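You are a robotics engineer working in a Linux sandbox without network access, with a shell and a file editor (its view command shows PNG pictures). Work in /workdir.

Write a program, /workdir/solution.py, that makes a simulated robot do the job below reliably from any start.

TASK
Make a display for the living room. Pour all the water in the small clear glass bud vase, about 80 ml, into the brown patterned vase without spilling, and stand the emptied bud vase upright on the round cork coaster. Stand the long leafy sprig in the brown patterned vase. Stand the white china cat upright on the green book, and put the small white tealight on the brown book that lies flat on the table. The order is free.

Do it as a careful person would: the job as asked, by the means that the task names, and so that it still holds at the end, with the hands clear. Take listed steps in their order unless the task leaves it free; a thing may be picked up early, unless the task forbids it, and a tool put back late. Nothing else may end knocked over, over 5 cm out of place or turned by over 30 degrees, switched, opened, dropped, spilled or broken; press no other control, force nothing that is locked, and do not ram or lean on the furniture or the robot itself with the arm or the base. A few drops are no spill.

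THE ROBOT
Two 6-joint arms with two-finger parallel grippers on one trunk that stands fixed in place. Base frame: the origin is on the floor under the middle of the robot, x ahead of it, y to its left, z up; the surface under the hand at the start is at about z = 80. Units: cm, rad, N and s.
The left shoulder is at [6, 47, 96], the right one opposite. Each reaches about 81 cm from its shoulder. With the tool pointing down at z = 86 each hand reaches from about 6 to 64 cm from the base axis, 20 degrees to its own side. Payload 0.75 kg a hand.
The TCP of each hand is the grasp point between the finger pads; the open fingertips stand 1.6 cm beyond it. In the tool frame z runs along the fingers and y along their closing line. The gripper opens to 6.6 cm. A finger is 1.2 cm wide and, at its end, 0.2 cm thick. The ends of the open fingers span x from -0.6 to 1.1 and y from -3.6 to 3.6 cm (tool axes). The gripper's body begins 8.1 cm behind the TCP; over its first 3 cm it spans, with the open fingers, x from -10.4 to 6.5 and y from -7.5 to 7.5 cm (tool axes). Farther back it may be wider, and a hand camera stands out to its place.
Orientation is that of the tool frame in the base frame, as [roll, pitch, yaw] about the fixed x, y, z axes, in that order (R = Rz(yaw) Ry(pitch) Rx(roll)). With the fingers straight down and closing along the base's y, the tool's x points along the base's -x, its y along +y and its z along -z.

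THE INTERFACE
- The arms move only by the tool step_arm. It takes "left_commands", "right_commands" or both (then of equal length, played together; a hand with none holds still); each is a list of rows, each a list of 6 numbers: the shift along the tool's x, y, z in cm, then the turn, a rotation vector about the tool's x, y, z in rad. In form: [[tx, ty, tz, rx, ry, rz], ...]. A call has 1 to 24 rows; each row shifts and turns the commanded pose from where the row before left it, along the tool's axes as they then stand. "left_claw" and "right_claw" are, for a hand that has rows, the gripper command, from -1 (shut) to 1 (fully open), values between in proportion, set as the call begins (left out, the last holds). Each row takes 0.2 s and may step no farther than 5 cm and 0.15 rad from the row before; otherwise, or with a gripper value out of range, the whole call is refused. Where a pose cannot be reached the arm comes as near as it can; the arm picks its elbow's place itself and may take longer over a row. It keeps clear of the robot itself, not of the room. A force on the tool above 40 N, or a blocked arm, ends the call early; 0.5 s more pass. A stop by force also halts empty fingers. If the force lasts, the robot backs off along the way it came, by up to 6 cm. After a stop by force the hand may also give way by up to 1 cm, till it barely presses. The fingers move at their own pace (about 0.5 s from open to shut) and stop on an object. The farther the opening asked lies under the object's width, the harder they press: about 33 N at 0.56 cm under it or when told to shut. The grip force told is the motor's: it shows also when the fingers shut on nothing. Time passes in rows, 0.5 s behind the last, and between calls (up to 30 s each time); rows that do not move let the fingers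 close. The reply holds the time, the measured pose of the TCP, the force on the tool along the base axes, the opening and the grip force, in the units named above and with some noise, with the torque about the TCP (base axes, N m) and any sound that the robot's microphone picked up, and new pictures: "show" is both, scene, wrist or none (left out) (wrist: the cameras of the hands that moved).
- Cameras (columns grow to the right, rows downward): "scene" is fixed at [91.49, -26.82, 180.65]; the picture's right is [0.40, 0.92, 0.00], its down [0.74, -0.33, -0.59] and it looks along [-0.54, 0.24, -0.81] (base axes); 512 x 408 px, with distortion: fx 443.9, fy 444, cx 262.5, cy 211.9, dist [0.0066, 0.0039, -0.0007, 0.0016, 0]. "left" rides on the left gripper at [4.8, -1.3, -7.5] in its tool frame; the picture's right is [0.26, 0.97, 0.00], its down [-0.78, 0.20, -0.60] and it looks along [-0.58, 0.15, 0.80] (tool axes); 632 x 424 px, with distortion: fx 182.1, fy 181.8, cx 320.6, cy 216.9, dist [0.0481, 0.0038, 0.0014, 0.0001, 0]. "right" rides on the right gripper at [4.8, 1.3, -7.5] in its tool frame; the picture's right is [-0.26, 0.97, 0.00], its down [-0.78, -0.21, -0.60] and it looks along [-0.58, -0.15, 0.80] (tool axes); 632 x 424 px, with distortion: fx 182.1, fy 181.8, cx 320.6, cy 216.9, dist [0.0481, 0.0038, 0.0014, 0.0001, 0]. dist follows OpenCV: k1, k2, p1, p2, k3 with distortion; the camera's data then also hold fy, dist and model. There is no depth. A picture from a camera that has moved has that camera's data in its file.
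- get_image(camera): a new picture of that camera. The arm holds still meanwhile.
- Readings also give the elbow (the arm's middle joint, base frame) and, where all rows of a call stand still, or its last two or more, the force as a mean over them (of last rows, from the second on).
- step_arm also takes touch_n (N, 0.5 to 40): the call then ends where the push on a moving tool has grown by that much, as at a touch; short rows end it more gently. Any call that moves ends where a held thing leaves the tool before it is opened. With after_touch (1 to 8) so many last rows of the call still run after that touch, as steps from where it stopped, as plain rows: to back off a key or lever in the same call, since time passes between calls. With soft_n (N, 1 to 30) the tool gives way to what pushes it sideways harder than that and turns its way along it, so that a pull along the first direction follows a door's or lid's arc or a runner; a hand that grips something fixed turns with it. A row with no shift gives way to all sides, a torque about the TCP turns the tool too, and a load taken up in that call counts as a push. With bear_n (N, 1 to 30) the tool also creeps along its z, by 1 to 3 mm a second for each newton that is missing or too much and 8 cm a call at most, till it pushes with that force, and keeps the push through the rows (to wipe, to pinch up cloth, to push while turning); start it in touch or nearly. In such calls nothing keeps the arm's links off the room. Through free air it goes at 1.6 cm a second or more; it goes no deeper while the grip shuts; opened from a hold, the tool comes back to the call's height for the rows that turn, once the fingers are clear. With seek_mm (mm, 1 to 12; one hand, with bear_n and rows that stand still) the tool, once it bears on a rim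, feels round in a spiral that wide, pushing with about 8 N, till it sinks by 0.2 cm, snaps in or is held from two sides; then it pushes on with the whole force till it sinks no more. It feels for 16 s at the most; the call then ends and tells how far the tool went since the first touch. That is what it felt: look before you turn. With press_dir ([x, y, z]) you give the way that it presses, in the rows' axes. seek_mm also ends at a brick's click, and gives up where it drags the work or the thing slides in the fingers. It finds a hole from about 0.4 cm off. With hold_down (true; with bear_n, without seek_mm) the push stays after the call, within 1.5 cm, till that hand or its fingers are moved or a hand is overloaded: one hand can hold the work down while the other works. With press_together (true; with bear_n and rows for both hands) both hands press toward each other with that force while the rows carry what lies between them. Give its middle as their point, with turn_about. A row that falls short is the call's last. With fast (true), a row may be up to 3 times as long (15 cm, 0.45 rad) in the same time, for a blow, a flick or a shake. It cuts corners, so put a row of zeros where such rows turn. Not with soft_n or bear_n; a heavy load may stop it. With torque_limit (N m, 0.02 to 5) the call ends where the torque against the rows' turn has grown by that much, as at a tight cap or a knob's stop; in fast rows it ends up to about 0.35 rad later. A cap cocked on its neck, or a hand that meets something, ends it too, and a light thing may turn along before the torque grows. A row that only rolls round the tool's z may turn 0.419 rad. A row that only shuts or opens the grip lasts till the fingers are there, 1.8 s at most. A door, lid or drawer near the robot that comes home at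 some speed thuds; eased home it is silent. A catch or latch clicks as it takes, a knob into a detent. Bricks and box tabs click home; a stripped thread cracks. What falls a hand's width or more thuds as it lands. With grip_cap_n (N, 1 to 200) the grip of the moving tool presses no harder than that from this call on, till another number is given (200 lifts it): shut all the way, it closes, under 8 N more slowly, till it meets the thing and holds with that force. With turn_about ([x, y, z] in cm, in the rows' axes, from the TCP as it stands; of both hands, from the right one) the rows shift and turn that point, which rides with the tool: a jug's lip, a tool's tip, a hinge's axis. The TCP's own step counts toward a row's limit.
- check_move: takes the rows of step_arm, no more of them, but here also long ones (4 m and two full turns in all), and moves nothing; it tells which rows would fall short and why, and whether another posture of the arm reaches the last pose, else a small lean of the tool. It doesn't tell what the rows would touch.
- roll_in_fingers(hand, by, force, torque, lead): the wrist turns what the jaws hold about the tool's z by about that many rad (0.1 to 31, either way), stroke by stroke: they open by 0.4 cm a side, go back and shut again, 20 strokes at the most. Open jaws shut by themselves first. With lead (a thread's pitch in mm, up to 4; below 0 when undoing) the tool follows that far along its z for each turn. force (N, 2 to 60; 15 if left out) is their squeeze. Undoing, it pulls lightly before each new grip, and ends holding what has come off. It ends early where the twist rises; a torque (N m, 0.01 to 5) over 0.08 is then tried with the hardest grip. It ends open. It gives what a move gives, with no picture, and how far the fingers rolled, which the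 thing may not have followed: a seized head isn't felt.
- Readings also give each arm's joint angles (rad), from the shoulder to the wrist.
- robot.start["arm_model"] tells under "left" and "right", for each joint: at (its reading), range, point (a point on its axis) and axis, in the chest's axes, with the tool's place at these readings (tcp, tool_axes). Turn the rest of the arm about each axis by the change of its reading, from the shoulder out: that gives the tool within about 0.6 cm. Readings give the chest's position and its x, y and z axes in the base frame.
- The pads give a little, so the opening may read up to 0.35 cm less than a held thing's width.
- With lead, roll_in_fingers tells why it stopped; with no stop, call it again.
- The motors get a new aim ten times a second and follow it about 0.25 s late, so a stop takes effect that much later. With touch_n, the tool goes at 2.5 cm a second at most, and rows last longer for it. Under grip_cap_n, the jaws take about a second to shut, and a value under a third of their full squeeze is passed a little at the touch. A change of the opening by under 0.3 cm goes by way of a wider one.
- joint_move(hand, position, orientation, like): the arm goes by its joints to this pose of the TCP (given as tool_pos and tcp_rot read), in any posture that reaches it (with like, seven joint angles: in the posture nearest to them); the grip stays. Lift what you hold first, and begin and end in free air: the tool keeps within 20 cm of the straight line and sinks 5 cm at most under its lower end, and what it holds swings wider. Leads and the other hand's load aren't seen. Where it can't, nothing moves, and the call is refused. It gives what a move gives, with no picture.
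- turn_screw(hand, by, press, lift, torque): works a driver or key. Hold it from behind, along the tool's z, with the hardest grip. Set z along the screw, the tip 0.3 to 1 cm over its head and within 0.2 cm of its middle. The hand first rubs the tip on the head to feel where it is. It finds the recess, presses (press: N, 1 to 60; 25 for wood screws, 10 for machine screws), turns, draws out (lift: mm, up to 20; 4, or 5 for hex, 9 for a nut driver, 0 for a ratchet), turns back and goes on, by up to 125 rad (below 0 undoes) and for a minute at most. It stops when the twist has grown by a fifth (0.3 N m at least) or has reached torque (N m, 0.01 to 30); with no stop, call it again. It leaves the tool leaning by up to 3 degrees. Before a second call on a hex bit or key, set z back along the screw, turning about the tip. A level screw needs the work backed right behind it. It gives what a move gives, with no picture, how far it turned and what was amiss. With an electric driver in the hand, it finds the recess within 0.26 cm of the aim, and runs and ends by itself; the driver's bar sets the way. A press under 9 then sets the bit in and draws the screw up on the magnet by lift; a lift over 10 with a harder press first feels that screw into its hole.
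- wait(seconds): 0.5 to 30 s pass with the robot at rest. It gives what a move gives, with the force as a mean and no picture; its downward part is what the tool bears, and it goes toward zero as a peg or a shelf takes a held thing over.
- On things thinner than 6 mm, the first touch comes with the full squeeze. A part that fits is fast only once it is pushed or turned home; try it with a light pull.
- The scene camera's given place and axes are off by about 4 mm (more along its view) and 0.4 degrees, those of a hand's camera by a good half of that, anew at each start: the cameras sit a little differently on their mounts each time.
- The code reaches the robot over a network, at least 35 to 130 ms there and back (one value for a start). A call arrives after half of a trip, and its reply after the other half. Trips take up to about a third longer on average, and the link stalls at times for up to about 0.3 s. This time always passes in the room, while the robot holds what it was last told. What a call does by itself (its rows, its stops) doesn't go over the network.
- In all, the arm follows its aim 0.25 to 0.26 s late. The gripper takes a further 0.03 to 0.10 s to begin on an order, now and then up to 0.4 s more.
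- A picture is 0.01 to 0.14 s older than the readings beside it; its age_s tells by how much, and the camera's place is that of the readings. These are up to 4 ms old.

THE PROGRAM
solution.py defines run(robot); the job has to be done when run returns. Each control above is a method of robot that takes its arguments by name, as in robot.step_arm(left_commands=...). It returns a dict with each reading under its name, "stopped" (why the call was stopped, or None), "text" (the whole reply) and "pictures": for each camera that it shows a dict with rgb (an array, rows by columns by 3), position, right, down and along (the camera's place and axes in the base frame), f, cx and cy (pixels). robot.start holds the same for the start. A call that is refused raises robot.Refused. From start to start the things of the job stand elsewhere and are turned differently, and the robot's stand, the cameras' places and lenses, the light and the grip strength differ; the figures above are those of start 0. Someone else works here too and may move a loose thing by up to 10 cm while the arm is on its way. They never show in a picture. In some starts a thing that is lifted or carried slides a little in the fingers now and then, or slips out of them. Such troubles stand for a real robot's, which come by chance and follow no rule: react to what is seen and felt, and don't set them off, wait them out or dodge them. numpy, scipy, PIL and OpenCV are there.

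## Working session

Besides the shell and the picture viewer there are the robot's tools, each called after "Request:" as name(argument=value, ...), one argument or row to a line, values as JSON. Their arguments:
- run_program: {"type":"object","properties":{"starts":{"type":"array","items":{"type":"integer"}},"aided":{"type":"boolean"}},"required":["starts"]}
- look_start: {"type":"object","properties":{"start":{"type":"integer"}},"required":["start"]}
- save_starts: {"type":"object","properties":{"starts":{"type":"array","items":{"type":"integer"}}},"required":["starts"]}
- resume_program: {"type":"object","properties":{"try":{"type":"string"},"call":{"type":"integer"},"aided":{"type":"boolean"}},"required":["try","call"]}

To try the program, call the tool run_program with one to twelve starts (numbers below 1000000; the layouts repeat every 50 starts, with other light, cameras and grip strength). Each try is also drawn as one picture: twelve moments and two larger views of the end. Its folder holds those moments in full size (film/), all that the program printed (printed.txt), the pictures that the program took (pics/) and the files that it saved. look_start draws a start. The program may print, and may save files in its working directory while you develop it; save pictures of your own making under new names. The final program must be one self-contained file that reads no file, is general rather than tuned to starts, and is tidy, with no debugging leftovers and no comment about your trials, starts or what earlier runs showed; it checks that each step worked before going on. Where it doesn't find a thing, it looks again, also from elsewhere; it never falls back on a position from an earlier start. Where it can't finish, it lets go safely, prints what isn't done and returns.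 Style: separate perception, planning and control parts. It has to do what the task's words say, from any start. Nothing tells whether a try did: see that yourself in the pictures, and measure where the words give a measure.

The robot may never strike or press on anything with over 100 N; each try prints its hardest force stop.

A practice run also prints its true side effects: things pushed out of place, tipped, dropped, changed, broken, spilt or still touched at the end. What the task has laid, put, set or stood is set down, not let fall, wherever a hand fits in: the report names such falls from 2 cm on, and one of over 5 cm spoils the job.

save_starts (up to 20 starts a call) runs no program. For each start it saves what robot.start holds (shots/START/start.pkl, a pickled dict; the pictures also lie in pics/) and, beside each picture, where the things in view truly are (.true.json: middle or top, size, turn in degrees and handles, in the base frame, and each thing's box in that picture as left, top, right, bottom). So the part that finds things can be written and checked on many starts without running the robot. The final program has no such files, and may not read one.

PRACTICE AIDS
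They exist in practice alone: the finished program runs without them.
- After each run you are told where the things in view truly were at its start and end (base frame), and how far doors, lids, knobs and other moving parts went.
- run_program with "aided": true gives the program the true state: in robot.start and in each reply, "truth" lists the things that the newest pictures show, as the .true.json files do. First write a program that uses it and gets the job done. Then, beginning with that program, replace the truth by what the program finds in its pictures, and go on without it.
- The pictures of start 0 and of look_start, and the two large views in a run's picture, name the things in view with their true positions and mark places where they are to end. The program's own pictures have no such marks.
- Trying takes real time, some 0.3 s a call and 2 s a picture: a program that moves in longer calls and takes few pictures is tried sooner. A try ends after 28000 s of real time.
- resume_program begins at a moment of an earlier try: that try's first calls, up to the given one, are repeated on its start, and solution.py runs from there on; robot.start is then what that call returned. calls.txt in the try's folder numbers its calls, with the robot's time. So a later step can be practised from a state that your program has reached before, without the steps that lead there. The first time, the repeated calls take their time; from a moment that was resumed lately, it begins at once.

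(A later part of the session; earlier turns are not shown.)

```bash
cd /workdir; cat src/d_planning.py
```

```text
# =====================================================================================
# Planning: the robot's shape, clearance and paths
# =====================================================================================

# Boxes (x, y and z ranges): in tool axes from the TCP, and in link or forearm axes from the wrist.
HAND_BOXES = [((-3.4, 3.2), (-7.5, 7.5), (-10.6, -7.6)), ((3.0, 6.5), (-2.6, 2.6), (-10.6, -7.0)),
              ((-11.3, -3.0), (-2.4, 2.4), (-14.0, -9.0)), ((-3.2, 3.2), (-3.2, 3.2), (-13.5, -10.6))]
LINK_BOXES = [((-3.6, 2.2), (-3.0, 3.0), (-1.5, 7.0))]
FOREARM_BOXES = [((-2.6, 2.6), (-3.3, 3.3), (-13.0, 1.5)), ((-2.6, 2.6), (-2.6, 2.6), (-32.0, -13.0))]
UPPER_ARM_BOX = ((-3.5, 3.5), (-4.5, 4.5), (-8.0, 33.0))
HAND_POINTS = np.concatenate([box_points(box, 2.4) for box in HAND_BOXES])
LINK_POINTS = np.concatenate([box_points(box, 3.0) for box in LINK_BOXES])
FOREARM_POINTS = np.concatenate([box_points(box, 3.5) for box in FOREARM_BOXES])


def finger_section(z, opening, sign):
    low, high, thickness = (np.interp(-z, -FINGER[:, 0], FINGER[:, k]) for k in (1, 2, 3))
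    return np.array([[x, sign * (opening / 2 + y), z] for x in (low, high) for y in (0.0, thickness)])


def finger_pieces(opening):
    """Both fingers as convex pieces, each given by its corners in tool axes."""
    return [np.concatenate([finger_section(a, opening, sign), finger_section(b, opening, sign)])
            for sign in (-1, 1) for a, b in zip(FINGER[:-1, 0], FINGER[1:, 0])]


def finger_points(opening):
    return np.concatenate([finger_section(z, opening, sign) for sign in (-1, 1) for z in np.linspace(1.6, -7, 8)])


def arm_boxes(chain, q):
    """The arm and the gripper's body as boxes, each with the pose in whose axes it is given."""
    _, wrist, forearm, link, tool = chain.frames(q)
    upper = turn(2, q[0]) @ turn(1, q[1] + 0.1)
    groups = ((HAND_BOXES, wrist + HAND * tool[:, 2], tool), (LINK_BOXES, wrist, link),
              (FOREARM_BOXES, wrist, forearm), ([UPPER_ARM_BOX], chain.shoulder, upper))
    return [(Pose(origin, axes), box) for boxes, origin, axes in groups for box in boxes]


class Column:
    """An upright round obstacle, given by its foot and its radius at a list of heights."""

    def __init__(self, foot, profile):
        self.foot, self.profile = np.array(foot, np.float32), np.array(profile, float)

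    def distance(self, points):
        heights, radii = self.profile.T
        x, y, z = np.moveaxis(points - self.foot, -1, 0)
        beside, above = np.sqrt(x * x + y * y) - np.interp(z, heights, radii), z - heights[-1]
        return np.where((beside > 0) & (above > 0), np.sqrt(beside**2 + above**2), np.maximum(beside, above))


class Block:
    """An obstacle shaped like a box, given in the axes of a pose."""

    def __init__(self, pose, box):
        self.half_size = np.ptp(box, axis=1).astype(np.float32) / 2
        self.middle, self.axes = pose.place(np.mean(box, 1))[0].astype(np.float32), pose.axes.astype(np.float32)

    def distance(self, points):
        x, y, z = np.moveaxis(np.abs((points - self.middle) @ self.axes) - self.half_size, -1, 0)
        return np.maximum(np.maximum(x, y), z)


def block(*box):
    return Block(standing(np.zeros(3)), box)


def obstacle(name, pose):
    """The room that a thing takes up."""
    if name in ROUND and pose.axes[2, 2] > 0.98:
        return Column(pose.position, ROUND[name])
    points = surface(name)
    return Block(pose, np.c_[points.min(0), points.max(0)])


class Group:
    """Several obstacles kept at a further distance; points that are far from all of them are rated quickly."""

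    def __init__(self, blocks, margin):
        self.blocks, self.margin = blocks, margin
        corners = np.array([shape.middle + sign * np.abs(shape.axes) @ shape.half_size
                            for shape in blocks for sign in (-1, 1)])
        self.bounds = block(*np.c_[corners.min(0), corners.max(0)])

    def distance(self, points):
        found = self.bounds.distance(points)
        near = found < 3 + self.margin
        found[near] = np.min([shape.distance(points[near]) for shape in self.blocks], 0)
        return found - self.margin


class Space:
    """What one arm has to keep clear of, with the opening of its fingers and what they hold.

    The fingers and the load may come right down to the `obstacles` named in `touchable`.
    """

    def __init__(self, chain, obstacles, opening, load=(), touchable=()):
        self.chain, self.obstacles, self.touchable = chain, obstacles, touchable
        self.tips = np.concatenate([finger_points(opening), np.reshape(load, (-1, 3))])

    def clearance(self, q):
        """The least distance to any obstacle for each row of joint angles; -inf if out of reach."""
        q = np.reshape(q, (-1, 6))
        least = np.full(len(q), -np.inf)
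        valid = np.flatnonzero(np.isfinite(q).all(1))
        for first in range(0, len(valid), 100):
            rows = valid[first:first + 100]
            _, wrist, forearm, link, tool = self.chain.frames(q[rows])
            tcp = wrist + HAND * tool[..., 2]
            parts = ((self.tips, tcp, tool), (HAND_POINTS, tcp, tool), (LINK_POINTS, wrist, link),
                     (FOREARM_POINTS, wrist, forearm))
            points = np.concatenate([Pose(origin, axes).place(local) for local, origin, axes in parts], 1)
            points = points.astype(np.float32)
            least[rows] = np.min([shape.distance(points[:, len(self.tips) * (name in self.touchable):]).min(1)
                                  for name, shape in self.obstacles.items()], 0)
        return least

    def rate(self, tools, bend, enough=2.0):
        """Joint angles for tool poses, and a cost: 0 is easy and well clear, inf cannot be done."""
        q = self.chain.inverse(*tools, bend)
        clearance = self.clearance(q)
        margin = np.minimum(np.minimum(q - JOINT_LOW, JOINT_HIGH - q).min(-1), np.abs(q[:, 4]) - STRAIGHT_WRIST)
        cost = (np.maximum(0, enough - clearance)**2 + 0.15 * np.abs(q[:, 3]) + 0.03 * np.abs(q[:, 5])
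                + 4 * np.maximum(0, 0.25 - margin) + 3 * np.maximum(0, 0.55 - q[:, 2]))
        return q, np.where((clearance > 0.4) & (margin > 0.04), cost, np.inf)


def travel(chain, a, b):
    """A measure in cm of how far the hand goes between joint angles."""
    change = np.abs(np.asarray(b) - a)
    return np.maximum(norm(chain.forward(b)[0] - chain.forward(a)[0]), (change * [30, 30, 30, 12, 16, 10]).max(-1))


def wrist_corners(a, b):
    """Way points from `a` toward `b` that keep the forearm's twist while the wrist passes through straight."""
    if a[4] * b[4] >= 0:
        return [a]
    shares = np.clip((1.3 * STRAIGHT_WRIST * np.sign([a[4], b[4]]) - a[4]) / (b[4] - a[4]), 0, 1)
    corners = a + shares[:, None] * (b - a)
    corners[:, 3] = a[3] if shares[0] == 0 else b[3] if shares[1] == 1 else corners[:, 3].mean()
    return [a, *corners]


def elbow_corners(a, b):
    """Way points from `a` toward `b` that turn a stretched arm's shoulder and elbow in turn, lifting first."""
    if (b[1] - a[1]) * (b[2] - a[2]) >= 0 or min(a[2], b[2]) >= STRETCHED:
        return [a]
    first, last = a + np.clip((np.minimum([a[2], b[2]], STRETCHED) - a[2]) / (b[2] - a[2]), 0, 1)[:, None] * (b - a)
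    corner = (first + last) / 2
    corner[1:3] = np.minimum(first, last)[1:3]
    return [a, first, corner, last]


def joint_path(chain, points, spacing=1.5):
    """A dense path through joint angles that the robot can follow."""
    for corners in (elbow_corners, wrist_corners):
        points = [q for a, b in zip(points[:-1], points[1:]) for q in corners(a, b)] + [points[-1]]
    return np.concatenate([np.linspace(a, b, 2 + int(travel(chain, a, b) / spacing))
                           for a, b in zip(points[:-1], points[1:])])


def tool_path(chain, tools, bend):
    """Joint angles through a dense list of poses, or None if the arm cannot follow them smoothly."""
    path = chain.inverse(*tools, bend)
    return path if np.abs(np.diff(path, axis=0)).max() < 0.3 else None


def tool_line(chain, q, goal, spacing=0.5):
    """Joint angles along a straight line of the TCP from `q` to a pose, or None."""
    position, axes = chain.forward(q)
    shift, rotation = goal.position - position, to_rotvec(goal.axes @ axes.T)
    share = np.linspace(0, 1, 2 + int(max(norm(shift), 15 * norm(rotation)) / spacing))[:, None]
    return tool_path(chain, Pose(position + share * shift, from_rotvec(share * rotation) @ axes), bend_of(q))


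def plan_transit(space, start, goal, upright=None, wanted=2.5, needed=0.5):
    """A joint path with the best clearance that a search over one or two way points finds, or None.

    `upright` is the axis of a load, in tool axes, that is to be carried level and low.
    """
    chain, rng = space.chain, np.random.default_rng(0)
    ends = space.clearance([start, goal])
    ceiling = chain.forward(np.array([start, goal]))[0][:, 2].max() + 3

    def rate(points, floor):
        path = joint_path(chain, points)
        gone = np.r_[0, np.cumsum(travel(chain, path[:-1], path[1:]))]
        cost = 0.004 * gone[-1]
        if upright is not None:
            positions, axes = chain.forward(path)
            tilts = np.arccos(np.clip((axes @ upright)[:, 2], -1, 1))
            cost += 8 * max(0.0, tilts.max() - max(0.15, tilts[0])) + 0.04 * max(0.0, positions[:, 2].max() - ceiling)
        if -cost <= floor:
            return -np.inf, -np.inf, path
        due = np.minimum(wanted, np.minimum(ends[0] + 0.3 * gone, ends[1] + 0.3 * (gone[-1] - gone)))
        for stride in (5, 1):
            found = space.clearance(path[::stride])
            score = min(0.0, (found - due[::stride]).min()) - cost
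            if score <= floor:
                return -np.inf, -np.inf, path
        return score, (found - np.minimum(due - 0.2, needed)).min(), path

    def way_point(share, spread):
        q = start + share * (goal - start)
        position, axes = chain.forward(q)
        if upright is not None:
            axes = swing(axes @ upright, UP) @ axes
        rise = 12 if upright is None else rng.uniform(0, 12)
        shifted = position + spread * (rng.normal(size=3) * [7, 7, rise / 2] + rise * UP - 6 * heading(q[0]))
        axes = turn(2, chain.outward(shifted) - chain.outward(position) + spread * rng.normal() * 0.3) @ axes
        return chain.inverse(shifted, axes, bend_of(q))

    best = rate([start, goal], -np.inf)
    enough = -0.2 - 0.007 * travel(chain, start, goal)
    for attempt in range(600):
        if best[0] > enough or (attempt > 120 and best[1] >= 0 and best[0] > enough - 0.006 * attempt):
            break
        shares = [rng.uniform(0, 1)] if attempt % 2 else [rng.uniform(0, 0.3), rng.uniform(0.7, 1)]
        vias = [way_point(share, rng.uniform(0.02, 0.4 + min(1.0, attempt / 60))) for share in shares]
        if np.isfinite(vias).all():
            best = max(best, rate([start, *vias, goal], best[0]), key=lambda rated: rated[0])
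    return best[2] if best[1] >= 0 else None
```

```bash
cd /workdir; cat src/d_plans.py
```

```text
# =====================================================================================
# Planning: grasps, places, the pour and viewpoints
# =====================================================================================

@dataclass(frozen=True)
class Handling:
    """How wide the fingers open for a thing, what they read when holding it, from how far they come, its kg."""

    opening: float
    widths: tuple
    standoff: float
    mass: float


HANDLING = {"cat": Handling(6.6, (3.3, 5.0), 5.0, 0.15), "tealight": Handling(6.0, (3.2, 4.1), 5.0, 0.02),
            "bud vase": Handling(5.0, (1.0, 2.5), 7.0, 0.16), "sprig": Handling(2.0, (0.08, 0.9), 4.0, 0.02)}
LIFT = 4.5
UNDER_LEAVES = BARE_STEM - 2.3
RAKE_GAP = 2.4
POUR_TILTS = degrees(0, 143, 2)
INSERT_STEPS = 45


def pinch(point, axes, pad=PAD):
    """Tool poses that bring a spot between the pads to a point."""
    return Pose(point - axes @ pad, axes)


def withdrawn(name, tools, distance):
    """Tool poses drawn away from a grasp: upward from the cat and the tealight, else backward."""
    return tools.shifted(distance * UP) if name in ("cat", "tealight") else tools.backed(distance)


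def lifted(name, tools):
    """Tool poses with the grasped thing off the table; from the sprig, which lies far out, also drawn back."""
    return tools.backed(4.0).shifted(1.5 * UP) if name == "sprig" else tools.shifted(LIFT * UP)


def grounded(tools, sprig, opening):
    """Tool poses lowered till a fingertip touches what the sprig lies on."""
    corners = np.concatenate([finger_section(1.6, opening, sign) for sign in (-1, 1)])
    return tools.shifted((sprig.position[2] - STEM_HEIGHT - tools.place(corners)[..., 2].min(1))[:, None] * UP)


def nearer(chain, sprig):
    """The level direction across the stem that leads toward the shoulder."""
    across = unit(np.cross(sprig.axes[:, 2], UP))
    return across * np.sign(across @ (chain.shoulder - sprig.position))


def raked(chain, sprig, tool, shares=1.0):
    """Tool poses on the way that swings the cut end of the sprig about its leaves, some 6 cm nearer."""
    lever = norm((tool.position - anchor("sprig", sprig))[:2]) / LEAVES[:, 2].mean()
    shifts = np.multiply.outer((RAKE_GAP + 6.0 * lever) * np.asarray(shares), nearer(chain, sprig))
    return Pose(tool.position + shifts, np.broadcast_to(tool.axes, shifts.shape + (3,)))


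def cat_grasps(chain, cat):
    """From above on the head, with the jaws on its front and back or on its sides."""
    closing, lean = combinations(degrees(0, 360, 90), degrees(-50, 51, 10))
    axes = cat.axes @ turn(2, closing - np.pi / 2) @ turn(1, np.pi - lean)
    return pinch(cat.place(CAT_HEAD + [0, 0, 0.2])[0], axes, PAD * [1, 0, 0]), 0.6 * lean**2 + 0.2 * np.cos(closing)**2


def tealight_grasps(chain, tealight):
    yaw, pitch, roll = combinations(degrees(-90, 91, 10), degrees(35, 91, 5), [0, np.pi])
    axes = tool_axes(chain.outward(tealight.position) + yaw, pitch, roll)
    return pinch(tealight.position + 0.9 * UP, axes, [0.37, 0, 0.9]), np.pi / 2 - pitch + 0.3 * np.abs(yaw)


def bud_grasps(chain, bud):
    """From the side, low on the neck."""
    yaw, pitch = combinations(degrees(-70, 71, 10), degrees(15, 51, 5))
    axes = tool_axes(chain.outward(bud.position) + yaw, pitch)
    return pinch(bud.position + 10.2 * UP, axes, PAD * [1, 0, 0]), 1.5 * np.abs(pitch - 0.4) + 0.3 * np.abs(yaw)


def stem_grasps(chain, sprig, distances=(UNDER_LEAVES,), leans=degrees(-10, 56, 5), tips=degrees(-20, 21, 5)):
    """At these distances from the stem's end, with the jaws level enough for both to come down beside it."""
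    along, lean, tip, flip = combinations(distances, leans, tips, [0, np.pi])
    axes = turn(2, bearing(-sprig.axes[:, 2])) @ turn(0, tip) @ turn(1, np.pi - lean) @ turn(2, flip)
    tools = pinch(sprig.position + along[:, None] * sprig.axes[:, 2], axes, [0.37, 0, 1.4])
    return grounded(tools, sprig, 2 * STEM_RADIUS), 10 * tip**2 + (lean - leans.mean())**2


def stem_end_grasps(chain, sprig):
    return stem_grasps(chain, sprig, (2.5, 4.5), degrees(-45, 21, 5), degrees(-15, 16, 5))


def rake_poses(chain, sprig):
    """With the tips of the shut fingers on the table just beyond the stem."""
    along, gap, yaw, pitch = combinations([2.0, 3.5, UNDER_LEAVES], [1.7, RAKE_GAP], degrees(-50, 51, 5),
                                          degrees(40, 81, 2.5))
    axes, inward = tool_axes(chain.outward(sprig.position) + yaw, pitch), nearer(chain, sprig)
    tools = pinch(sprig.place(along[:, None] * UP) - gap[:, None] * inward, axes, [0.37, 0, 1.6])
    slant = np.arctan2(-axes[..., 2] @ inward, -axes[:, 2, 2])
    return grounded(tools, sprig, 0.0), 2 * slant**2 + 0.5 * yaw**2 + 0.1 * along + 4 * (RAKE_GAP - gap)


def offered_stem_grasps(chain, sprig):
    """Just under the leaves of a sprig that the other hand holds out."""
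    lean, tip, side, flip = combinations(degrees(0, 41, 10), degrees(-40, 41, 10), [0, np.pi], [0, np.pi])
    axes = sprig.axes @ turn(2, side + tip + np.pi / 2) @ turn(1, np.pi / 2 + lean) @ turn(2, flip)
    return pinch(sprig.place(UNDER_LEAVES * UP)[0], axes, [0.37, 0, 0.6]), 2 * tip**2 + lean**2


GRASPS = {"cat": cat_grasps, "tealight": tealight_grasps, "bud vase": bud_grasps, "sprig": stem_grasps}


def upright_rests(feet):
    """Poses that stand a thing on any of these feet, turned any way."""
    feet, yaws = np.atleast_2d(feet), degrees(0, 360, 10)
    return standing(np.repeat(feet, len(yaws), 0), np.tile(yaws, len(feet)))


def pour_path(mouth, held, tool_heading, way):
    """Tool poses that tip the bud vase through POUR_TILTS over a vase's mouth.

    It turns about the level line along `tool_heading`, to one side or the other.
    """
    tilt = POUR_TILTS[:, None]
    keys = np.array([[0, 11, 1.5], [30, 7, 2.8], [55, 2.6, 2.7], [64, 1.7, 2.2], [76, 1.0, 1.3], [90, 0.8, 0.9],
                     [142, 0.2, 0.8]])
    short, above = (np.interp(tilt, np.radians(keys[:, 0]), keys[:, k]) for k in (1, 2))
    axis = way * heading(np.array(tool_heading))
    toward = np.cross(axis, UP)
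    upright = swing(held.axes[:, 2], UP)
    axes = from_rotvec(tilt * axis) @ turn(2, tool_heading - bearing(upright[:, 2])) @ upright
    lip = mouth + above * UP - short * toward - BUD[-1, 1] * (np.cos(tilt) * toward - np.sin(tilt) * UP)
    return pinch(lip, axes, held.place(BUD[-1, 0] * UP)[0])


def insert_path(mouth, held, tool_heading, lean):
    """Tool poses that lower the sprig's cut end down the middle of a vase, righting the sprig on the way."""
    depth = min(VASE_DEPTH - 0.4, held.inverse().place(PAD + [0, 0, 1])[0, 2] - 0.6)
    below = np.linspace(-4.0, depth, INSERT_STEPS)
    tilt = np.minimum(lean, np.arctan2(0.9, np.maximum(below, 0)))
    forward = turn(2, tool_heading - bearing(held.axes[2]))
    axes = from_rotvec(-tilt[:, None] * heading(np.array(tool_heading + np.pi / 2))) @ forward
    return Pose(mouth - below[:, None] * UP, axes) * held.inverse()


@dataclass
class Plan:
    """The joint angles in free air from which an action starts, and what was chosen for it."""

    cost: float
    side: str
    start: np.ndarray
    choice: object = None


def cheapest(plans):
    return min((plan for plan in plans if plan is not None and np.isfinite(plan.cost)),
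               key=lambda plan: plan.cost, default=None)


class Planner:
    """Chooses actions from what the world holds and from where the arms stand.

    A `use` is one of the methods that plan what a hand does with a load: given the side, the
    load and the bend of the wrist, it gives a plan or None. A planner that looks `ahead` takes
    it that the other arm will have made room.
    """

    def __init__(self, arms, world, ahead=False):
        self.arms, self.world, self.ahead = arms, world, ahead

    def space(self, side, opening, load=None, touchable=(), floor=TABLE, other_joints=None):
        world, other = self.world, self.arms[OTHER[side]]
        obstacles = {name: obstacle(name, pose) for name, pose in world.things.items()
                     if load is None or name != load.name}
        obstacles["table"] = block((20, 130), (-100, 100), (0, floor if world.things else TABLE + VASE[-1, 0]))
        obstacles["far side"] = block((76, 130), (-100, 100), (0, 110))
        obstacles["stand"] = block((-20, 20), (-60, 60), (0, 83.5))
        obstacles["shoulder"] = Column(at_height(NOMINAL[side].shoulder, TABLE), [(0, 9), (12, 8), (20, 6)])
        if world.planted:
            obstacles["leaves"] = Column(world.top_of("vase"), [(0, 3), (3, 6), (SPRIG_LENGTH - VASE_DEPTH + 1, 7)])
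        if other_joints is not None or not self.ahead:
            q = other.joints if other_joints is None else other_joints
            tool, reach = Pose(*other.chain.forward(q)), other.opening / 2
            boxes = arm_boxes(other.chain, q) + [(tool, ((-2, 2.5), (-reach - 2, reach + 2), (-8, 1.6)))]
            obstacles["other arm"] = Group([Block(*box) for box in boxes], 1.0)
            if other.side in world.loads:
                held = world.loads[other.side]
                obstacles[held.name] = obstacle(held.name, tool * held.pose)
        points = () if load is None else load.pose.place(surface(load.name))
        return Space(self.arms[side].chain, obstacles, opening, points, touchable)

    def carrying(self, side, load, **options):
        return self.space(side, np.mean(HANDLING[load.name].widths), load, **options)

    def detour(self, side, q):
        return 0.015 * travel(self.arms[side].chain, self.arms[side].joints, np.nan_to_num(q))

    def transit(self, side, goal):
        """A joint path to a goal that stays above whatever small things may lie on the table."""
        arm, load = self.arms[side], self.world.loads.get(side)
        upright = None if load is None or load.name == "sprig" else load.pose.axes[:, 2]
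        return plan_transit(self.space(side, arm.opening, load, floor=TABLE + BOOK[2]), arm.joints, goal, upright)

    def rate_grasps(self, side, name, thing, grasps, **options):
        """The candidate grasps that the arm can reach, the best first, as plans that choose a load."""
        handling, plans = HANDLING[name], []
        tools, costs = grasps(self.arms[side].chain, thing)
        space = self.space(side, handling.opening, touchable=("table", name) + tuple(
            support for support in GOALS.values() if thing.position[2] > TABLE + 0.5), **options)
        for bend in (1.0, -1.0):
            total = costs + space.rate(tools, bend)[1]
            good = np.flatnonzero(np.isfinite(total))
            if len(good):
                starts, more = space.rate(withdrawn(name, tools[good], handling.standoff), bend, 1.0)
                more = more + space.rate(lifted(name, tools[good]), bend, 1.0)[1]
                plans += [Plan(total[k] + 0.3 * extra, side, start, Load(name, tools[k].inverse() * thing, thing))
                          for k, start, extra in zip(good, starts, more) if np.isfinite(extra)]
        return sorted(plans, key=lambda plan: plan.cost)

    def useful(self, plans, use, enough=4, most=50):
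        """The best of some grasps, counting in what can be done with the load afterwards."""
        found, later = [], Planner(self.arms, self.world, ahead=True)
        for plan in plans[:most // 2] + plans[most // 2::1 + len(plans) // most * 2]:
            then = use(later, plan.side, plan.choice, bend_of(plan.start))
            if then is not None:
                found.append(replace(plan, cost=plan.cost + 0.7 * then.cost))
                if len(found) == enough:
                    break
        return cheapest(found)

    def grasp(self, name, use, grasps, sides=SIDES):
        thing = self.world.pose_of(name, {side: arm.joints for side, arm in self.arms.items()})
        return cheapest(self.useful(self.rate_grasps(side, name, thing, grasps), use) for side in sides)

    def placement(self, side, load, bend, rests, costs=0.0):
        """Choose one of some poses in which the load could be set down."""
        touchable = ("table",) + tuple(support for support in GOALS.values() if rests.position[0, 2] > TABLE + 0.5)
        space = self.space(side, HANDLING[load.name].opening, load, touchable)
        tools = rests * load.pose.inverse()
        rise = max(3.0, TABLE + LIFT - rests.position[0, 2])
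        starts, above = space.rate(tools.shifted(rise * UP), bend)
        leaving = space.chain.inverse(*withdrawn(load.name, tools, HANDLING[load.name].standoff), bend)
        costs = costs + space.rate(tools, bend)[1] + 0.3 * above + self.detour(side, starts)
        best = np.where(np.isfinite(leaving).all(1), costs, np.inf).argmin()
        return cheapest([Plan(costs[best], side, starts[best], rests[best])])

    def to_goal(self, side, load, bend):
        return self.placement(side, load, bend, upright_rests(self.world.top_of(GOALS[load.name])))

    def to_origin(self, side, load, bend):
        rests = load.origin[None] if load.name == "sprig" else upright_rests(load.origin.position)
        return self.placement(side, load, bend, rests)

    def to_middle(self, side, load, bend):
        """Set the load down where the table is bare, both arms reach well and nothing stands close."""
        spots = self.world.bare
        gaps = [obstacle(name, pose).distance(spots + UP) for name, pose in self.world.things.items() if name != load.name]
        costs = (0.2 * np.max([norm(spots - chain.shoulder) for chain in NOMINAL.values()], 0)
                 + 0.3 * np.maximum(0, 12 - norm(spots - self.world.things["vase"].position)))
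        costs = np.where((np.min(gaps, 0) > 5) & (norm(spots - load.origin.position) > 6), costs, np.inf)
        best = np.argsort(costs)[:20]
        rests = upright_rests(spots[best])
        return self.placement(side, load, bend, rests, np.repeat(costs[best], len(rests.position) // len(best)))

    def pour_joints(self, side, load, bend, choice):
        """The joint path of a pour, raised as far as the fingers need, and how well it clears everything; or None."""
        space, tools = self.carrying(side, load), pour_path(self.world.top_of("vase"), load.pose, *choice)
        rise = np.clip(1.0 - space.obstacles["vase"].distance(tools.place(space.tips)).min(), 0, 1.8)
        path = tool_path(space.chain, tools.shifted(rise * UP), bend)
        if path is None:
            return None, 0.0
        clear = self.carrying(side, load, touchable=("vase",)).clearance(path[::3]).min()
        return (path if space.clearance(path[::3]).min() > 0.2 and clear > 0.6 else None), clear - rise

    def pour(self, side, load, bend):
        plans, outward = [], self.arms[side].chain.outward(self.world.top_of("vase"))
        for choice in zip(*combinations(outward + degrees(-70, 71, 10), [1, -1])):
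            path, clear = self.pour_joints(side, load, bend, choice)
            if path is not None:
                steps = np.abs(np.diff(path, axis=0))
                margin = np.minimum(path - JOINT_LOW, JOINT_HIGH - path).min()
                cost = (max(0, 2.5 - clear)**2 + 0.1 * steps.sum() + 3 * steps.max() + 4 * max(0, 0.25 - margin)
                        + 3 * max(0, 0.5 - np.abs(path[:, 4]).min()) + 2 * max(0, STRETCHED - path[:, 2].min()))
                plans.append(Plan(cost + 0.5 * self.detour(side, path[0]), side, path[0], choice))
        return cheapest(plans)

    def pour_and_place(self, side, load, bend):
        plan = self.pour(side, load, bend)
        if plan is None:
            return None
        then = self.to_goal(side, load, bend) if "coaster" in self.world.things else None
        return replace(plan, cost=plan.cost + (5.0 if then is None else then.cost))

    def insertion(self, side, load, bend):
        mouth, space = self.world.top_of("vase"), self.carrying(side, load, touchable=("vase", "table"))
        plans = []
        for choice in zip(*combinations(space.chain.outward(mouth) + degrees(-75, 76, 15), degrees(0, 31, 10))):
            tools = insert_path(mouth, load.pose, *choice)
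            path = tool_path(space.chain, tools, bend)
            if path is not None and tool_line(space.chain, path[-1], tools[-1].backed(6.0)) is not None:
                cost = space.rate(tools[::11], bend)[1].max() + 3 * max(0, STRETCHED - path[:, 2].min()) + choice[1]
                plans.append(Plan(cost + 0.5 * self.detour(side, path[0]), side, path[0], choice))
        return cheapest(plans)

    def offer(self, side, load, bend):
        """Hold the sprig out level, so that the other hand can take it and stand it in the vase."""
        x, y, z, yaw, roll = combinations([32, 39, 46], [2, 8, 14], [101, 106], degrees(-30, 31, 30), degrees(-40, 41, 20))
        axes = turn(2, INWARD[side] * np.pi / 2 + yaw) @ turn(1, np.pi / 2) @ turn(2, roll + np.pi / 2)
        if (load.origin.axes[2, 1] > 0) != (axes[:, 2, 1].mean() > 0):
            axes = axes @ turn(2, np.pi)
        poses = Pose(np.c_[x, -INWARD[side] * y, z], axes)
        starts, costs = self.carrying(side, load).rate(poses * load.pose.inverse(), bend, 4.0)
        costs = costs + 0.3 * self.detour(side, starts)
        for k in np.argsort(costs)[:6]:
            if np.isfinite(costs[k]):
                takes = self.rate_grasps(OTHER[side], "sprig", poses[k], offered_stem_grasps, other_joints=starts[k])
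                if takes and takes[0].cost < 3:
                    return Plan(costs[k] + takes[0].cost, side, starts[k])
        return None

    def raking(self, side, load, bend):
        """Draw the fingertips over the table toward the shoulder, and the stem with them."""
        space, tool = self.space(side, 0.0, touchable=("table", "sprig")), load.origin * load.pose.inverse()
        path, costs = space.rate(raked(space.chain, load.origin, tool, np.linspace(0, 1, 5)), bend)
        return cheapest([Plan(costs.max() + 2 * max(0, STRETCHED - path[0, 2]), side, path[0])])

    def viewpoint(self, side, target, distance, pitch, yaw=0.0):
        """Joint angles that aim the hand's camera at a target, about from this distance and direction."""
        arm = self.arms[side]
        far, down, turned = combinations(distance * np.array([0.8, 1, 1.2]), pitch + degrees(-20, 21, 10),
                                         yaw + degrees(-30, 31, 10))
        axes = tool_axes(arm.chain.outward(target) + turned, down)
        tools = pinch(target - far[:, None] * axes[..., 2], axes, HAND_CAMERA)
        wish = 3 * np.abs(far / distance - 1) + 2 * np.abs(down - pitch) + 2 * np.abs(turned - yaw)
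        space = self.space(side, FULL_OPENING, floor=TABLE + BUD[-1, 0])
        plans = []
        for bend in (1.0, -1.0):
            starts, costs = space.rate(tools, bend, 3.0)
            costs = costs + wish + 0.3 * self.detour(side, starts) + 3 * np.maximum(0, STRETCHED - np.nan_to_num(starts[:, 2]))
            plans.append(Plan(costs.min(), side, starts[costs.argmin()]))
        return cheapest(plans)

    def posture(self, side, x, y, z, pitch, roll, yaw):
        """Joint angles for a pose that is mirrored between the arms; its angles are in degrees."""
        position, sign = np.array([x, -INWARD[side] * y, z], float), INWARD[side]
        axes = tool_axes(NOMINAL[side].outward(position) + sign * np.radians(yaw), np.radians(pitch), sign * np.radians(roll))
        options = [NOMINAL[side].inverse(position, axes, bend) for bend in (1.0, -1.0)]
        return min(options, key=lambda q: np.nan_to_num(abs(q[3]), nan=np.inf))
```

```bash
cd /workdir; cat src/e_control.py; head -20 src/c_finding.py; cat dev/logs.py dev/h2.py dev/sc.py dev/harness.py dev/mk.sh
```

```text
# =====================================================================================
# Control: the arms
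# =====================================================================================

class Interrupted(Trouble):
    """The robot ended a move early: it met something, or lost what it held."""


class Arm:
    """Moves one arm along paths of joint readings, making up for its sag and friction."""

    LEVERS = np.array([50, 50, 40, 15, 20, 5])

    def __init__(self, rig, side):
        self.rig, self.side = rig, side
        self.nominal = NOMINAL[side]
        self.aim = self.wanted = None
        self.direction, self.trim = np.zeros(6), np.zeros(6)
        self.payload = 0.0

    @property
    def chain(self):
        return self.rig.calibration.chains[self.side]

    @property
    def joints(self):
        return from_reading(self.side, self.rig.readings[self.side + "_joint angles"])

    @property
    def pose(self):
        return Pose(*self.chain.forward(self.joints))

    @property
    def opening(self):
        return self.rig.readings[self.side + "_opening"]

    def lag(self, q):
        """How far each joint sags under the arm's weight, and how far friction lets it trail."""
        elbow, wrist, _, _, tool = self.nominal.frames(q)
        ahead = heading(q[0])
        masses = ((0.45 * elbow + 0.55 * wrist, 0.32), (0.15 * elbow + 0.85 * wrist, 0.41),
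                  (wrist + tool @ [-1.3, 0, 9.6], 0.82), (wrist + HAND * tool[:, 2], self.payload))
        on_elbow = sum(0.0981 * mass * (centre - elbow) @ ahead for centre, mass in masses)
        on_shoulder = on_elbow + 0.0981 * (1.95 + self.payload) * (elbow - self.nominal.shoulder) @ ahead
        sag = [0, 0.19 * on_shoulder, 0.1 * on_elbow, 0, 0, 0]
        friction = [0.15, 0.5 + 0.09 * abs(on_shoulder), 0.45, 0.18, 0.25, 0.17]
        return np.radians(sag), np.radians(friction)

    def lean(self, step):
        """Note which way each joint has to be pushed against its friction."""
        self.direction = np.clip(self.direction + step / 0.001, -1, 1)
        if self.wanted[2] < STRETCHED and self.direction[1] * self.direction[2] < 0:
            self.direction[1 if 2 * abs(step[1]) < abs(step[2]) else 2] = 0

    def aim_for(self, q):
        """The joint command that should bring the arm from its last wanted angles to `q`."""
        self.lean(q - self.wanted)
        self.wanted = q
        sag, friction = self.lag(q)
        return q - sag + self.direction * friction + self.trim

    def command(self, aim):
        """Go to a joint command close by, so that the robot's commanded pose is a known one again."""
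        position, axes = self.nominal.forward(aim)
        reply = self.rig.call("joint_move", hand=self.side, position=position.tolist(), like=to_reading(self.side, aim),
                              orientation=Rotation.from_matrix(axes).as_euler("xyz").tolist())
        if reply["stopped"]:
            raise Interrupted(f"the {self.side} arm was stopped: {reply['stopped']}")
        self.aim = aim

    def anchor(self):
        """After a stop, start anew from where the arm stands."""
        if self.aim is None:
            self.wanted, self.direction, self.trim = self.joints, np.zeros(6), np.zeros(6)
            self.command(self.aim_for(self.wanted))

    def step(self, aims, **options):
        """Step through joint commands; tell why the robot stopped short, if it did."""
        rows = []
        for aim in aims:
            (start, start_axes), (end, end_axes) = self.nominal.forward(self.aim), self.nominal.forward(aim)
            pieces = 1 + int(max(norm(end - start) / 4.8, norm(to_rotvec(start_axes.T @ end_axes)) / 0.145))
            for q in np.linspace(self.aim, aim, pieces + 1)[1:]:
                end, end_axes = self.nominal.forward(q)
                rows.append(np.r_[start_axes.T @ (end - start), to_rotvec(start_axes.T @ end_axes)].tolist())
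                start, start_axes = end, end_axes
            self.aim = aim
        for first in range(0, len(rows), 24):
            reply = self.rig.call("step_arm", **{self.side + "_commands": rows[first:first + 24]}, **options)
            if reply["stopped"] or "out of reach" in reply["text"]:
                return reply["stopped"] or "out of reach"
        return "it has strayed from its path" if np.abs(self.joints - self.aim).max() > 0.25 else None

    def send(self, aims, **options):
        """Step through joint commands, going on after a stop that a stretched arm or a straight wrist accounts for."""
        aims = np.array(aims)
        for _ in range(3):
            stop = self.step(aims, **options)
            if stop is None:
                return
            self.aim = None
            aims = aims[travel(self.nominal, aims, self.joints).argmin():]
            if "out of reach" in stop and abs(self.joints[4]) < STRAIGHT_WRIST:
                aims = aims[np.argmax(np.r_[np.abs(aims[:-1, 4]) > STRAIGHT_WRIST, True]):]
            elif "force" not in stop or min(q[2] for q in self.rig.joints.values()) > STRETCHED:
                break
            self.command(aims[0])
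        self.aim = None
        raise Interrupted(f"the {self.side} arm was stopped: {stop}")

    def follow(self, path, speed=16.0):
        """Go along a joint path, starting and stopping each call gently; `speed` is in cm a second."""
        self.anchor()
        path = np.concatenate([[self.wanted], path[1:]])
        gone = np.r_[0, np.cumsum(travel(self.nominal, path[:-1], path[1:]) + 1e-9)]
        rows = gone[-1] / (0.2 * speed)
        calls = 1 + int(rows / 21)
        count = int(rows / calls) + 3
        pace = np.minimum(np.minimum(np.arange(count), np.arange(count)[::-1]) + 0.6, 3)
        for call in range(calls):
            marks = (call + np.cumsum(pace) / pace.sum()) / calls * gone[-1]
            steps = np.stack([np.interp(marks, gone, column) for column in path.T], 1)
            self.send([self.aim_for(q) for q in steps])

    def slide(self, goal, speed=6.0):
        """Move the TCP along a straight line to a pose."""
        self.anchor()
        path = tool_line(self.chain, self.wanted, goal)
        if path is None:
            raise Trouble(f"the {self.side} arm cannot follow a straight line")
        self.follow(path, speed)

    def retrace(self, path, speed):
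        """Go back to the start of a path from wherever the arm is on it."""
        nearest = travel(self.nominal, path, self.joints).argmin()
        self.follow(np.concatenate([[self.joints], path[nearest::-1]]), speed)

    def settle(self, tolerance=0.15, tries=2):
        """Work off what is left of the error at the end of a path."""
        for _ in range(tries):
            error = self.wanted - self.joints
            off = np.abs(error * self.LEVERS) > tolerance
            if not off.any():
                break
            self.lean(off * error)
            self.trim = np.clip(self.trim + 0.6 * off * error, -0.015, 0.015)
            self.send([self.aim_for(self.wanted)])

    def grip(self, opening, rows=4, **options):
        self.anchor()
        claw = float(np.clip(2 * opening / FULL_OPENING - 1, -1, 1))
        self.send([self.aim] * rows, **{self.side + "_claw": claw}, **options)


class Rig:
    """The link to the robot: its latest readings, its arms and its calibrated cameras."""

    def __init__(self, robot):
        self.robot = robot
        self.readings = dict(robot.start)
        self.calibration = Calibration()
        self.arms = {side: Arm(self, side) for side in SIDES}

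    @property
    def joints(self):
        return {side: arm.joints for side, arm in self.arms.items()}

    def call(self, name, **arguments):
        try:
            reply = getattr(self.robot, name)(**arguments)
        except self.robot.Refused as refusal:
            raise Trouble(f"the robot refused {name}: {refusal}") from refusal
        self.readings.update(reply)
        if reply.get("stopped"):
            for arm in self.arms.values():
                arm.aim = None
        return reply

    def look(self, source):
        picture = self.call("get_image", camera=source)["pictures"][source]
        return self.calibration.correct(View(source, picture, self.readings))


# =====================================================================================
# Perception: finding a thing by matching its outline and colour in several pictures
# =====================================================================================

# Colours against that of the table's wood, as logs: brightness, red over green, green over blue.
COLOUR_WEIGHTS = np.array([0.25, 1.0, 1.0], np.float32)
TINTS = {name: COLOUR_WEIGHTS * np.array(tint, np.float32) for name, tint in {
    "white": (0.4, -0.24, -0.27), "china": (0.08, -0.2, -0.19), "paler": (0.2, -0.01, -0.1),
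    "cork": (0.3, -0.01, 0.06), "shade": (-1.1, 0.06, 0.18), "leaf": (-0.45, -0.43, 0.18),
    "stem": (-0.5, -0.1, 0.05), "green book": (-0.15, -0.4, 0.0), "brown book": (-0.3, 0.13, 0.02)}.items()}
LEVELS = 5


def colours(rgb):
    red, green, blue = np.moveaxis(np.log(blur(rgb.astype(np.float32), 0.7) + 8), -1, 0)
    return np.stack([(red + green + blue) / 3, red - green, green - blue], -1) * COLOUR_WEIGHTS


from lib import *
import copy
def read(run):
    L=pickle.load(open(f'/workdir/runs/{run}/log.pkl','rb')); cal=Calibration(); cal.values=L['values']; L['cal']=cal; return L
def world_at(L,st):
    w=World(L['cal']); w.woods=L['woods']; w.bare=L['bare']
    w.things={n:Pose(*p) for n,p in st['things'].items()}; w.loads={s:Load(n,Pose(*p),Pose(*o)) for s,(n,p,o) in st['loads'].items()}
    w.missing=set(st['missing']); w.planted=st['planted']; return w
def views_of(L,o): return [L['cal'].correct(unpack(d)) for d in (o['views'] if isinstance(o,dict) else o)]
def gamma(im,g=0.75): return (255*(im/255.)**g).astype(np.uint8)
def draw(w,v,names=None,scale=1):
    im=cv2.resize(gamma(v.rgb),None,fx=scale,fy=scale,interpolation=cv2.INTER_CUBIC)
    for n in names or list(w.things)+[l.name for l in w.loads.values()]:
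        p=w.pose_of(n,v.joints); eyes=p.inverse().place(v.position)
        for m in outline(n,eyes,0.1):
            if m.tangents is None: continue
            pts=p.place(m.points[0] if m.points.ndim==3 else m.points)
            for u in v.project(pts):
                if np.abs(u).max()<2000: cv2.circle(im,tuple(np.rint((u+0.5)*scale-0.5).astype(int).tolist()),0 if scale<2 else 1,(255,0,255),-1)
    return im
def job_at(L,k,when='after'):
    o=L['obs'][k]; start={}
    for c in L['calls'][:o['n']]: start.update(c[2])
    job=Job(type('R',(),dict(start=start,Refused=Exception))); job.rig.calibration=L['cal']; job.world=world_at(L,o[when]); job.planner=Planner(job.arms,job.world); return job
if __name__=='__main__':
    L=read(sys.argv[1]); ims=[]
    srcs=sys.argv[3].split(',') if len(sys.argv)>3 else CAMERAS
    for k in sys.argv[2].split(','):
        o=L['obs'][int(k)]; w=world_at(L,o['after'])
        for v in views_of(L,o):
            if v.source in srcs:
                im=draw(w,v,[] if len(sys.argv)>5 else None) if len(sys.argv)<=5 else gamma(v.rgb); cv2.putText(im,f'{k} {v.source} {o["focus"]}',(5,18),0,0.5,(255,255,0),1); ims.append(im[...,::-1])
    mosaic(ims,'/workdir/view/a.png',int(sys.argv[4]) if len(sys.argv)>4 else 3)
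from cr import *
ims=[]
for a in sys.argv[1:]:
    run,k=a.split(':'); L=read(run); o=L['obs'][int(k)]; w=world_at(L,o['before']); vs=views_of(L,o)
    for side,load in w.loads.items():
        tool=w.tool(side,vs[-1].joints); s=w.matcher(load.name,vs).held(tool*load.pose,tool.place(PAD)[0]); load.pose=tool.inverse()*s.pose
        print(a,s.score,'fit',s.pose.position,'pad in thing',s.pose.inverse().place(tool.place(PAD)[0]),'tilt',np.degrees(np.arccos(s.pose.axes[2,2])),'opening',vs[-1].openings[side],{k_:v for k_,v in o['truth'][{'cat':'white china cat','sprig':'bay sprig'}.get(load.name,load.name)].items() if k_ in ('centre','foot_top_z','yaw','tilt','size')}, np.degrees(bearing(s.pose.axes[:,0])))
        for v in vs:
            im=crop(w,v,load.name,half={'bud vase':14.,'sprig':22.}.get(load.name,9.),size=280)
            if im is not None: cv2.putText(im,f'{a[9:]} {v.source}',(3,14),0,0.45,(0,255,255),1); ims.append(im)
mosaic(ims,'/workdir/view/a.png',3 if len(ims)<=9 else 6)
# sprig crops with truth: RUN k,k
from logs import *
from cr import crop
ims=[]; L=read(sys.argv[1])
for k in map(int,sys.argv[2].split(',')):
    o=L['obs'][k]; w=world_at(L,o['after']); vs=views_of(L,o)[-3:]; p=w.pose_of('sprig',vs[-1].joints); T=o['truth'].get('bay sprig',{})
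    print(k,'end',p.position,'mid',p.place(18*UP)[0],'dir',p.axes[:,2],'x',p.axes[:,0],'truth',{a:b for a,b in T.items() if a not in ('name','box')})
    for v in vs:
        im=crop(w,v,'sprig',size=400,half=22.)
        ims.append(im if im is not None else np.zeros((400,400,3),np.uint8))
mosaic(ims,'/workdir/view/a.png',3)


# ---------------- development harness ----------------
import pickle, time, copy, traceback
np.set_printoptions(precision=2, suppress=True, linewidth=200)
cv2.setNumThreads(1)
LOG = dict(calls=[], obs=[], survey=[], trace=[])
NOW = dict(truth={}, n=0, t=0.0)
def say(*a):
    LOG['trace'].append(f"[{NOW['n']} {NOW['t']:.0f}s] " + ' '.join(str(x) for x in a))
def pack(v):
    d = dict(v.__dict__); d['horizon'] = d['free'] = d['pyramids'] = None; return d
def state(w):
    return dict(things={n: tuple(p) for n, p in w.things.items()}, loads={s: (l.name, tuple(l.pose), tuple(l.origin)) for s, l in w.loads.items()},
                missing=set(w.missing), planted=w.planted)
def wrap(cls, name, before=None, after=None):
    inner = getattr(cls, name)
    def outer(self, *a, **k):
        token = before(self, *a, **k) if before else None
        result = inner(self, *a, **k)
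        if after: after(self, token, result, *a, **k)
        return result
    setattr(cls, name, outer)
def _called(self, token, reply, name, **k):
    NOW['n'] += 1; NOW['t'] = reply.get('t', NOW['t'])
    for t in reply.get('truth', []) or []:
        n = t['name']
        if n == 'book': n = 'green book' if t['centre'][1] > 0 else 'brown book'
        NOW['truth'][n] = dict(t, call=NOW['n'])
    LOG['calls'].append((name, k, {a: b for a, b in reply.items() if a not in ('pictures',)}, {s: (a.wanted, a.aim) for s, a in self.arms.items()}))
    if NOW['n'] > 520: raise RuntimeError('too many calls')
    if reply.get('stopped'): say('STOPPED', reply['stopped'])
    if 'heard' in reply.get('text', ''): say('HEARD', reply['text'][reply['text'].index('heard'):][:80].replace('\n', ' '))
    if 'out of reach' in reply.get('text', ''): say('OUT OF REACH')
wrap(Rig, 'call', after=_called)
SC = []
wrap(Matcher, 'resting', after=lambda s, t, r, pose, pull=0.0: pull and SC.append(f'{s.name[:5]} {r.score:.2f}/{r.shown:.1f}/{apart(s.name, pose, r.pose):.1f}'))
wrap(Matcher, 'held', after=lambda s, t, r, pose, pivot: SC.append(f'HELD {s.name[:5]} {r.score:.2f}/{r.shown:.1f}/{apart(s.name, pose, r.pose):.1f} d={(pose.inverse() * r.pose).position} r={np.degrees(to_rotvec((pose.inverse() * r.pose).axes))}'))
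wrap(Matcher, 'search', after=lambda s, t, r, *a, **k: SC.append(f'SEARCH {s.name[:7]} {r.score:.2f}/{r.shown:.1f} at {r.pose.position}'))
def _obs_after(self, token, result, views, focus):
    LOG['obs'].append(dict(n=NOW['n'], views=[pack(v) for v in views], before=token, after=state(self), focus=focus, truth=copy.deepcopy(NOW['truth']), shift=result))
    say(f'obs#{len(LOG["obs"]) - 1}', focus, f'shift {result:.2f} missing {self.missing or ""}\n      ', ' | '.join(SC)); SC.clear()
wrap(World, 'observe', before=lambda s, *a: state(s), after=_obs_after)
def _search_after(self, token, result, name, views, reach=np.inf):
    if reach is not np.inf or LOG['survey']:
        LOG['obs'].append(dict(n=NOW['n'], views=[pack(v) for v in views], before=token, after=state(self), focus=('search', name), truth=copy.deepcopy(NOW['truth']), shift=reach))
    say('search', name, result, ' | '.join(SC)); SC.clear()
wrap(World, 'search', before=lambda s, *a, **k: state(s), after=_search_after)
def _learn_after(self, token, result, views):
    LOG.update(survey=[pack(v) for v in views], woods=self.woods, values=self.calibration.values, bare=self.bare, truth0=copy.deepcopy(NOW['truth']), state0=state(self))
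wrap(World, 'learn', after=_learn_after)
wrap(Calibration, 'fit', after=lambda s, t, r, v: say('calibration', r, np.degrees(s.values[6:12]), np.degrees(s.values[23:29])))
wrap(World, 'water_line', after=lambda s, t, r, v: say(f'water line {r:.2f}'))
def _leaves(s, t, r, views):
    LOG['obs'].append(dict(n=NOW['n'], views=[pack(v) for v in views], before=state(s), after=state(s), focus=('leaves',), truth=copy.deepcopy(NOW['truth']), shift=r))
    say(f'leaves {r:.2f}')
wrap(World, 'leaves_over_vase', after=_leaves)
def _show(a):
    return [getattr(x, '__name__', getattr(x, 'side', x)) if not isinstance(x, (Load, np.ndarray)) else '.' for x in a]
for _name in ('survey', 'take', 'pick', 'rake', 'lift', 'line_up', 'set_down', 'let_go', 'move', 'pour', 'tip', 'plant', 'recover', 'finish', 'review'):
    wrap(Job, _name, before=(lambda n: lambda s, *a, **k: say('>>', n, *_show(a)))(_name))
wrap(Job, 'watch', after=lambda s, t, r, side, *a, **k: r or say('no watch', side))
wrap(Job, 'reach_for', after=lambda s, t, r, arm, load, press: say('reach_for', r, 'opening', arm.opening, 'q', arm.joints))
_attempt = Job.attempt
def attempt(self, action, *arguments):
    def traced(*a):
        try: action(*a)
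        except Trouble as e:
            say('TROUBLE', e, '@', ' < '.join(f.name for f in traceback.extract_tb(e.__traceback__)[::-1] if f.name not in ('outer', 'traced'))); raise
    return _attempt(self, traced, *arguments)
Job.attempt = attempt
_run = run
def run(robot):
    for t in robot.start.get('truth', []) or []:
        NOW['truth'][t['name'] if t['name'] != 'book' else 'green book' if t['centre'][1] > 0 else 'brown book'] = dict(t, call=0)
    try:
        _run(robot)
    except Exception:
        say('CRASH', traceback.format_exc()); print(traceback.format_exc()[-600:])
    say('cpu', round(time.process_time()))
    pickle.dump(LOG, open('log.pkl', 'wb')); open('trace.txt', 'w').write('\n'.join(LOG['trace']) + '\n')
#!/bin/bash
cd /workdir; cat $(LC_ALL=C ls src/*.py) "$@" > solution.py; python3 -m py_compile solution.py
```

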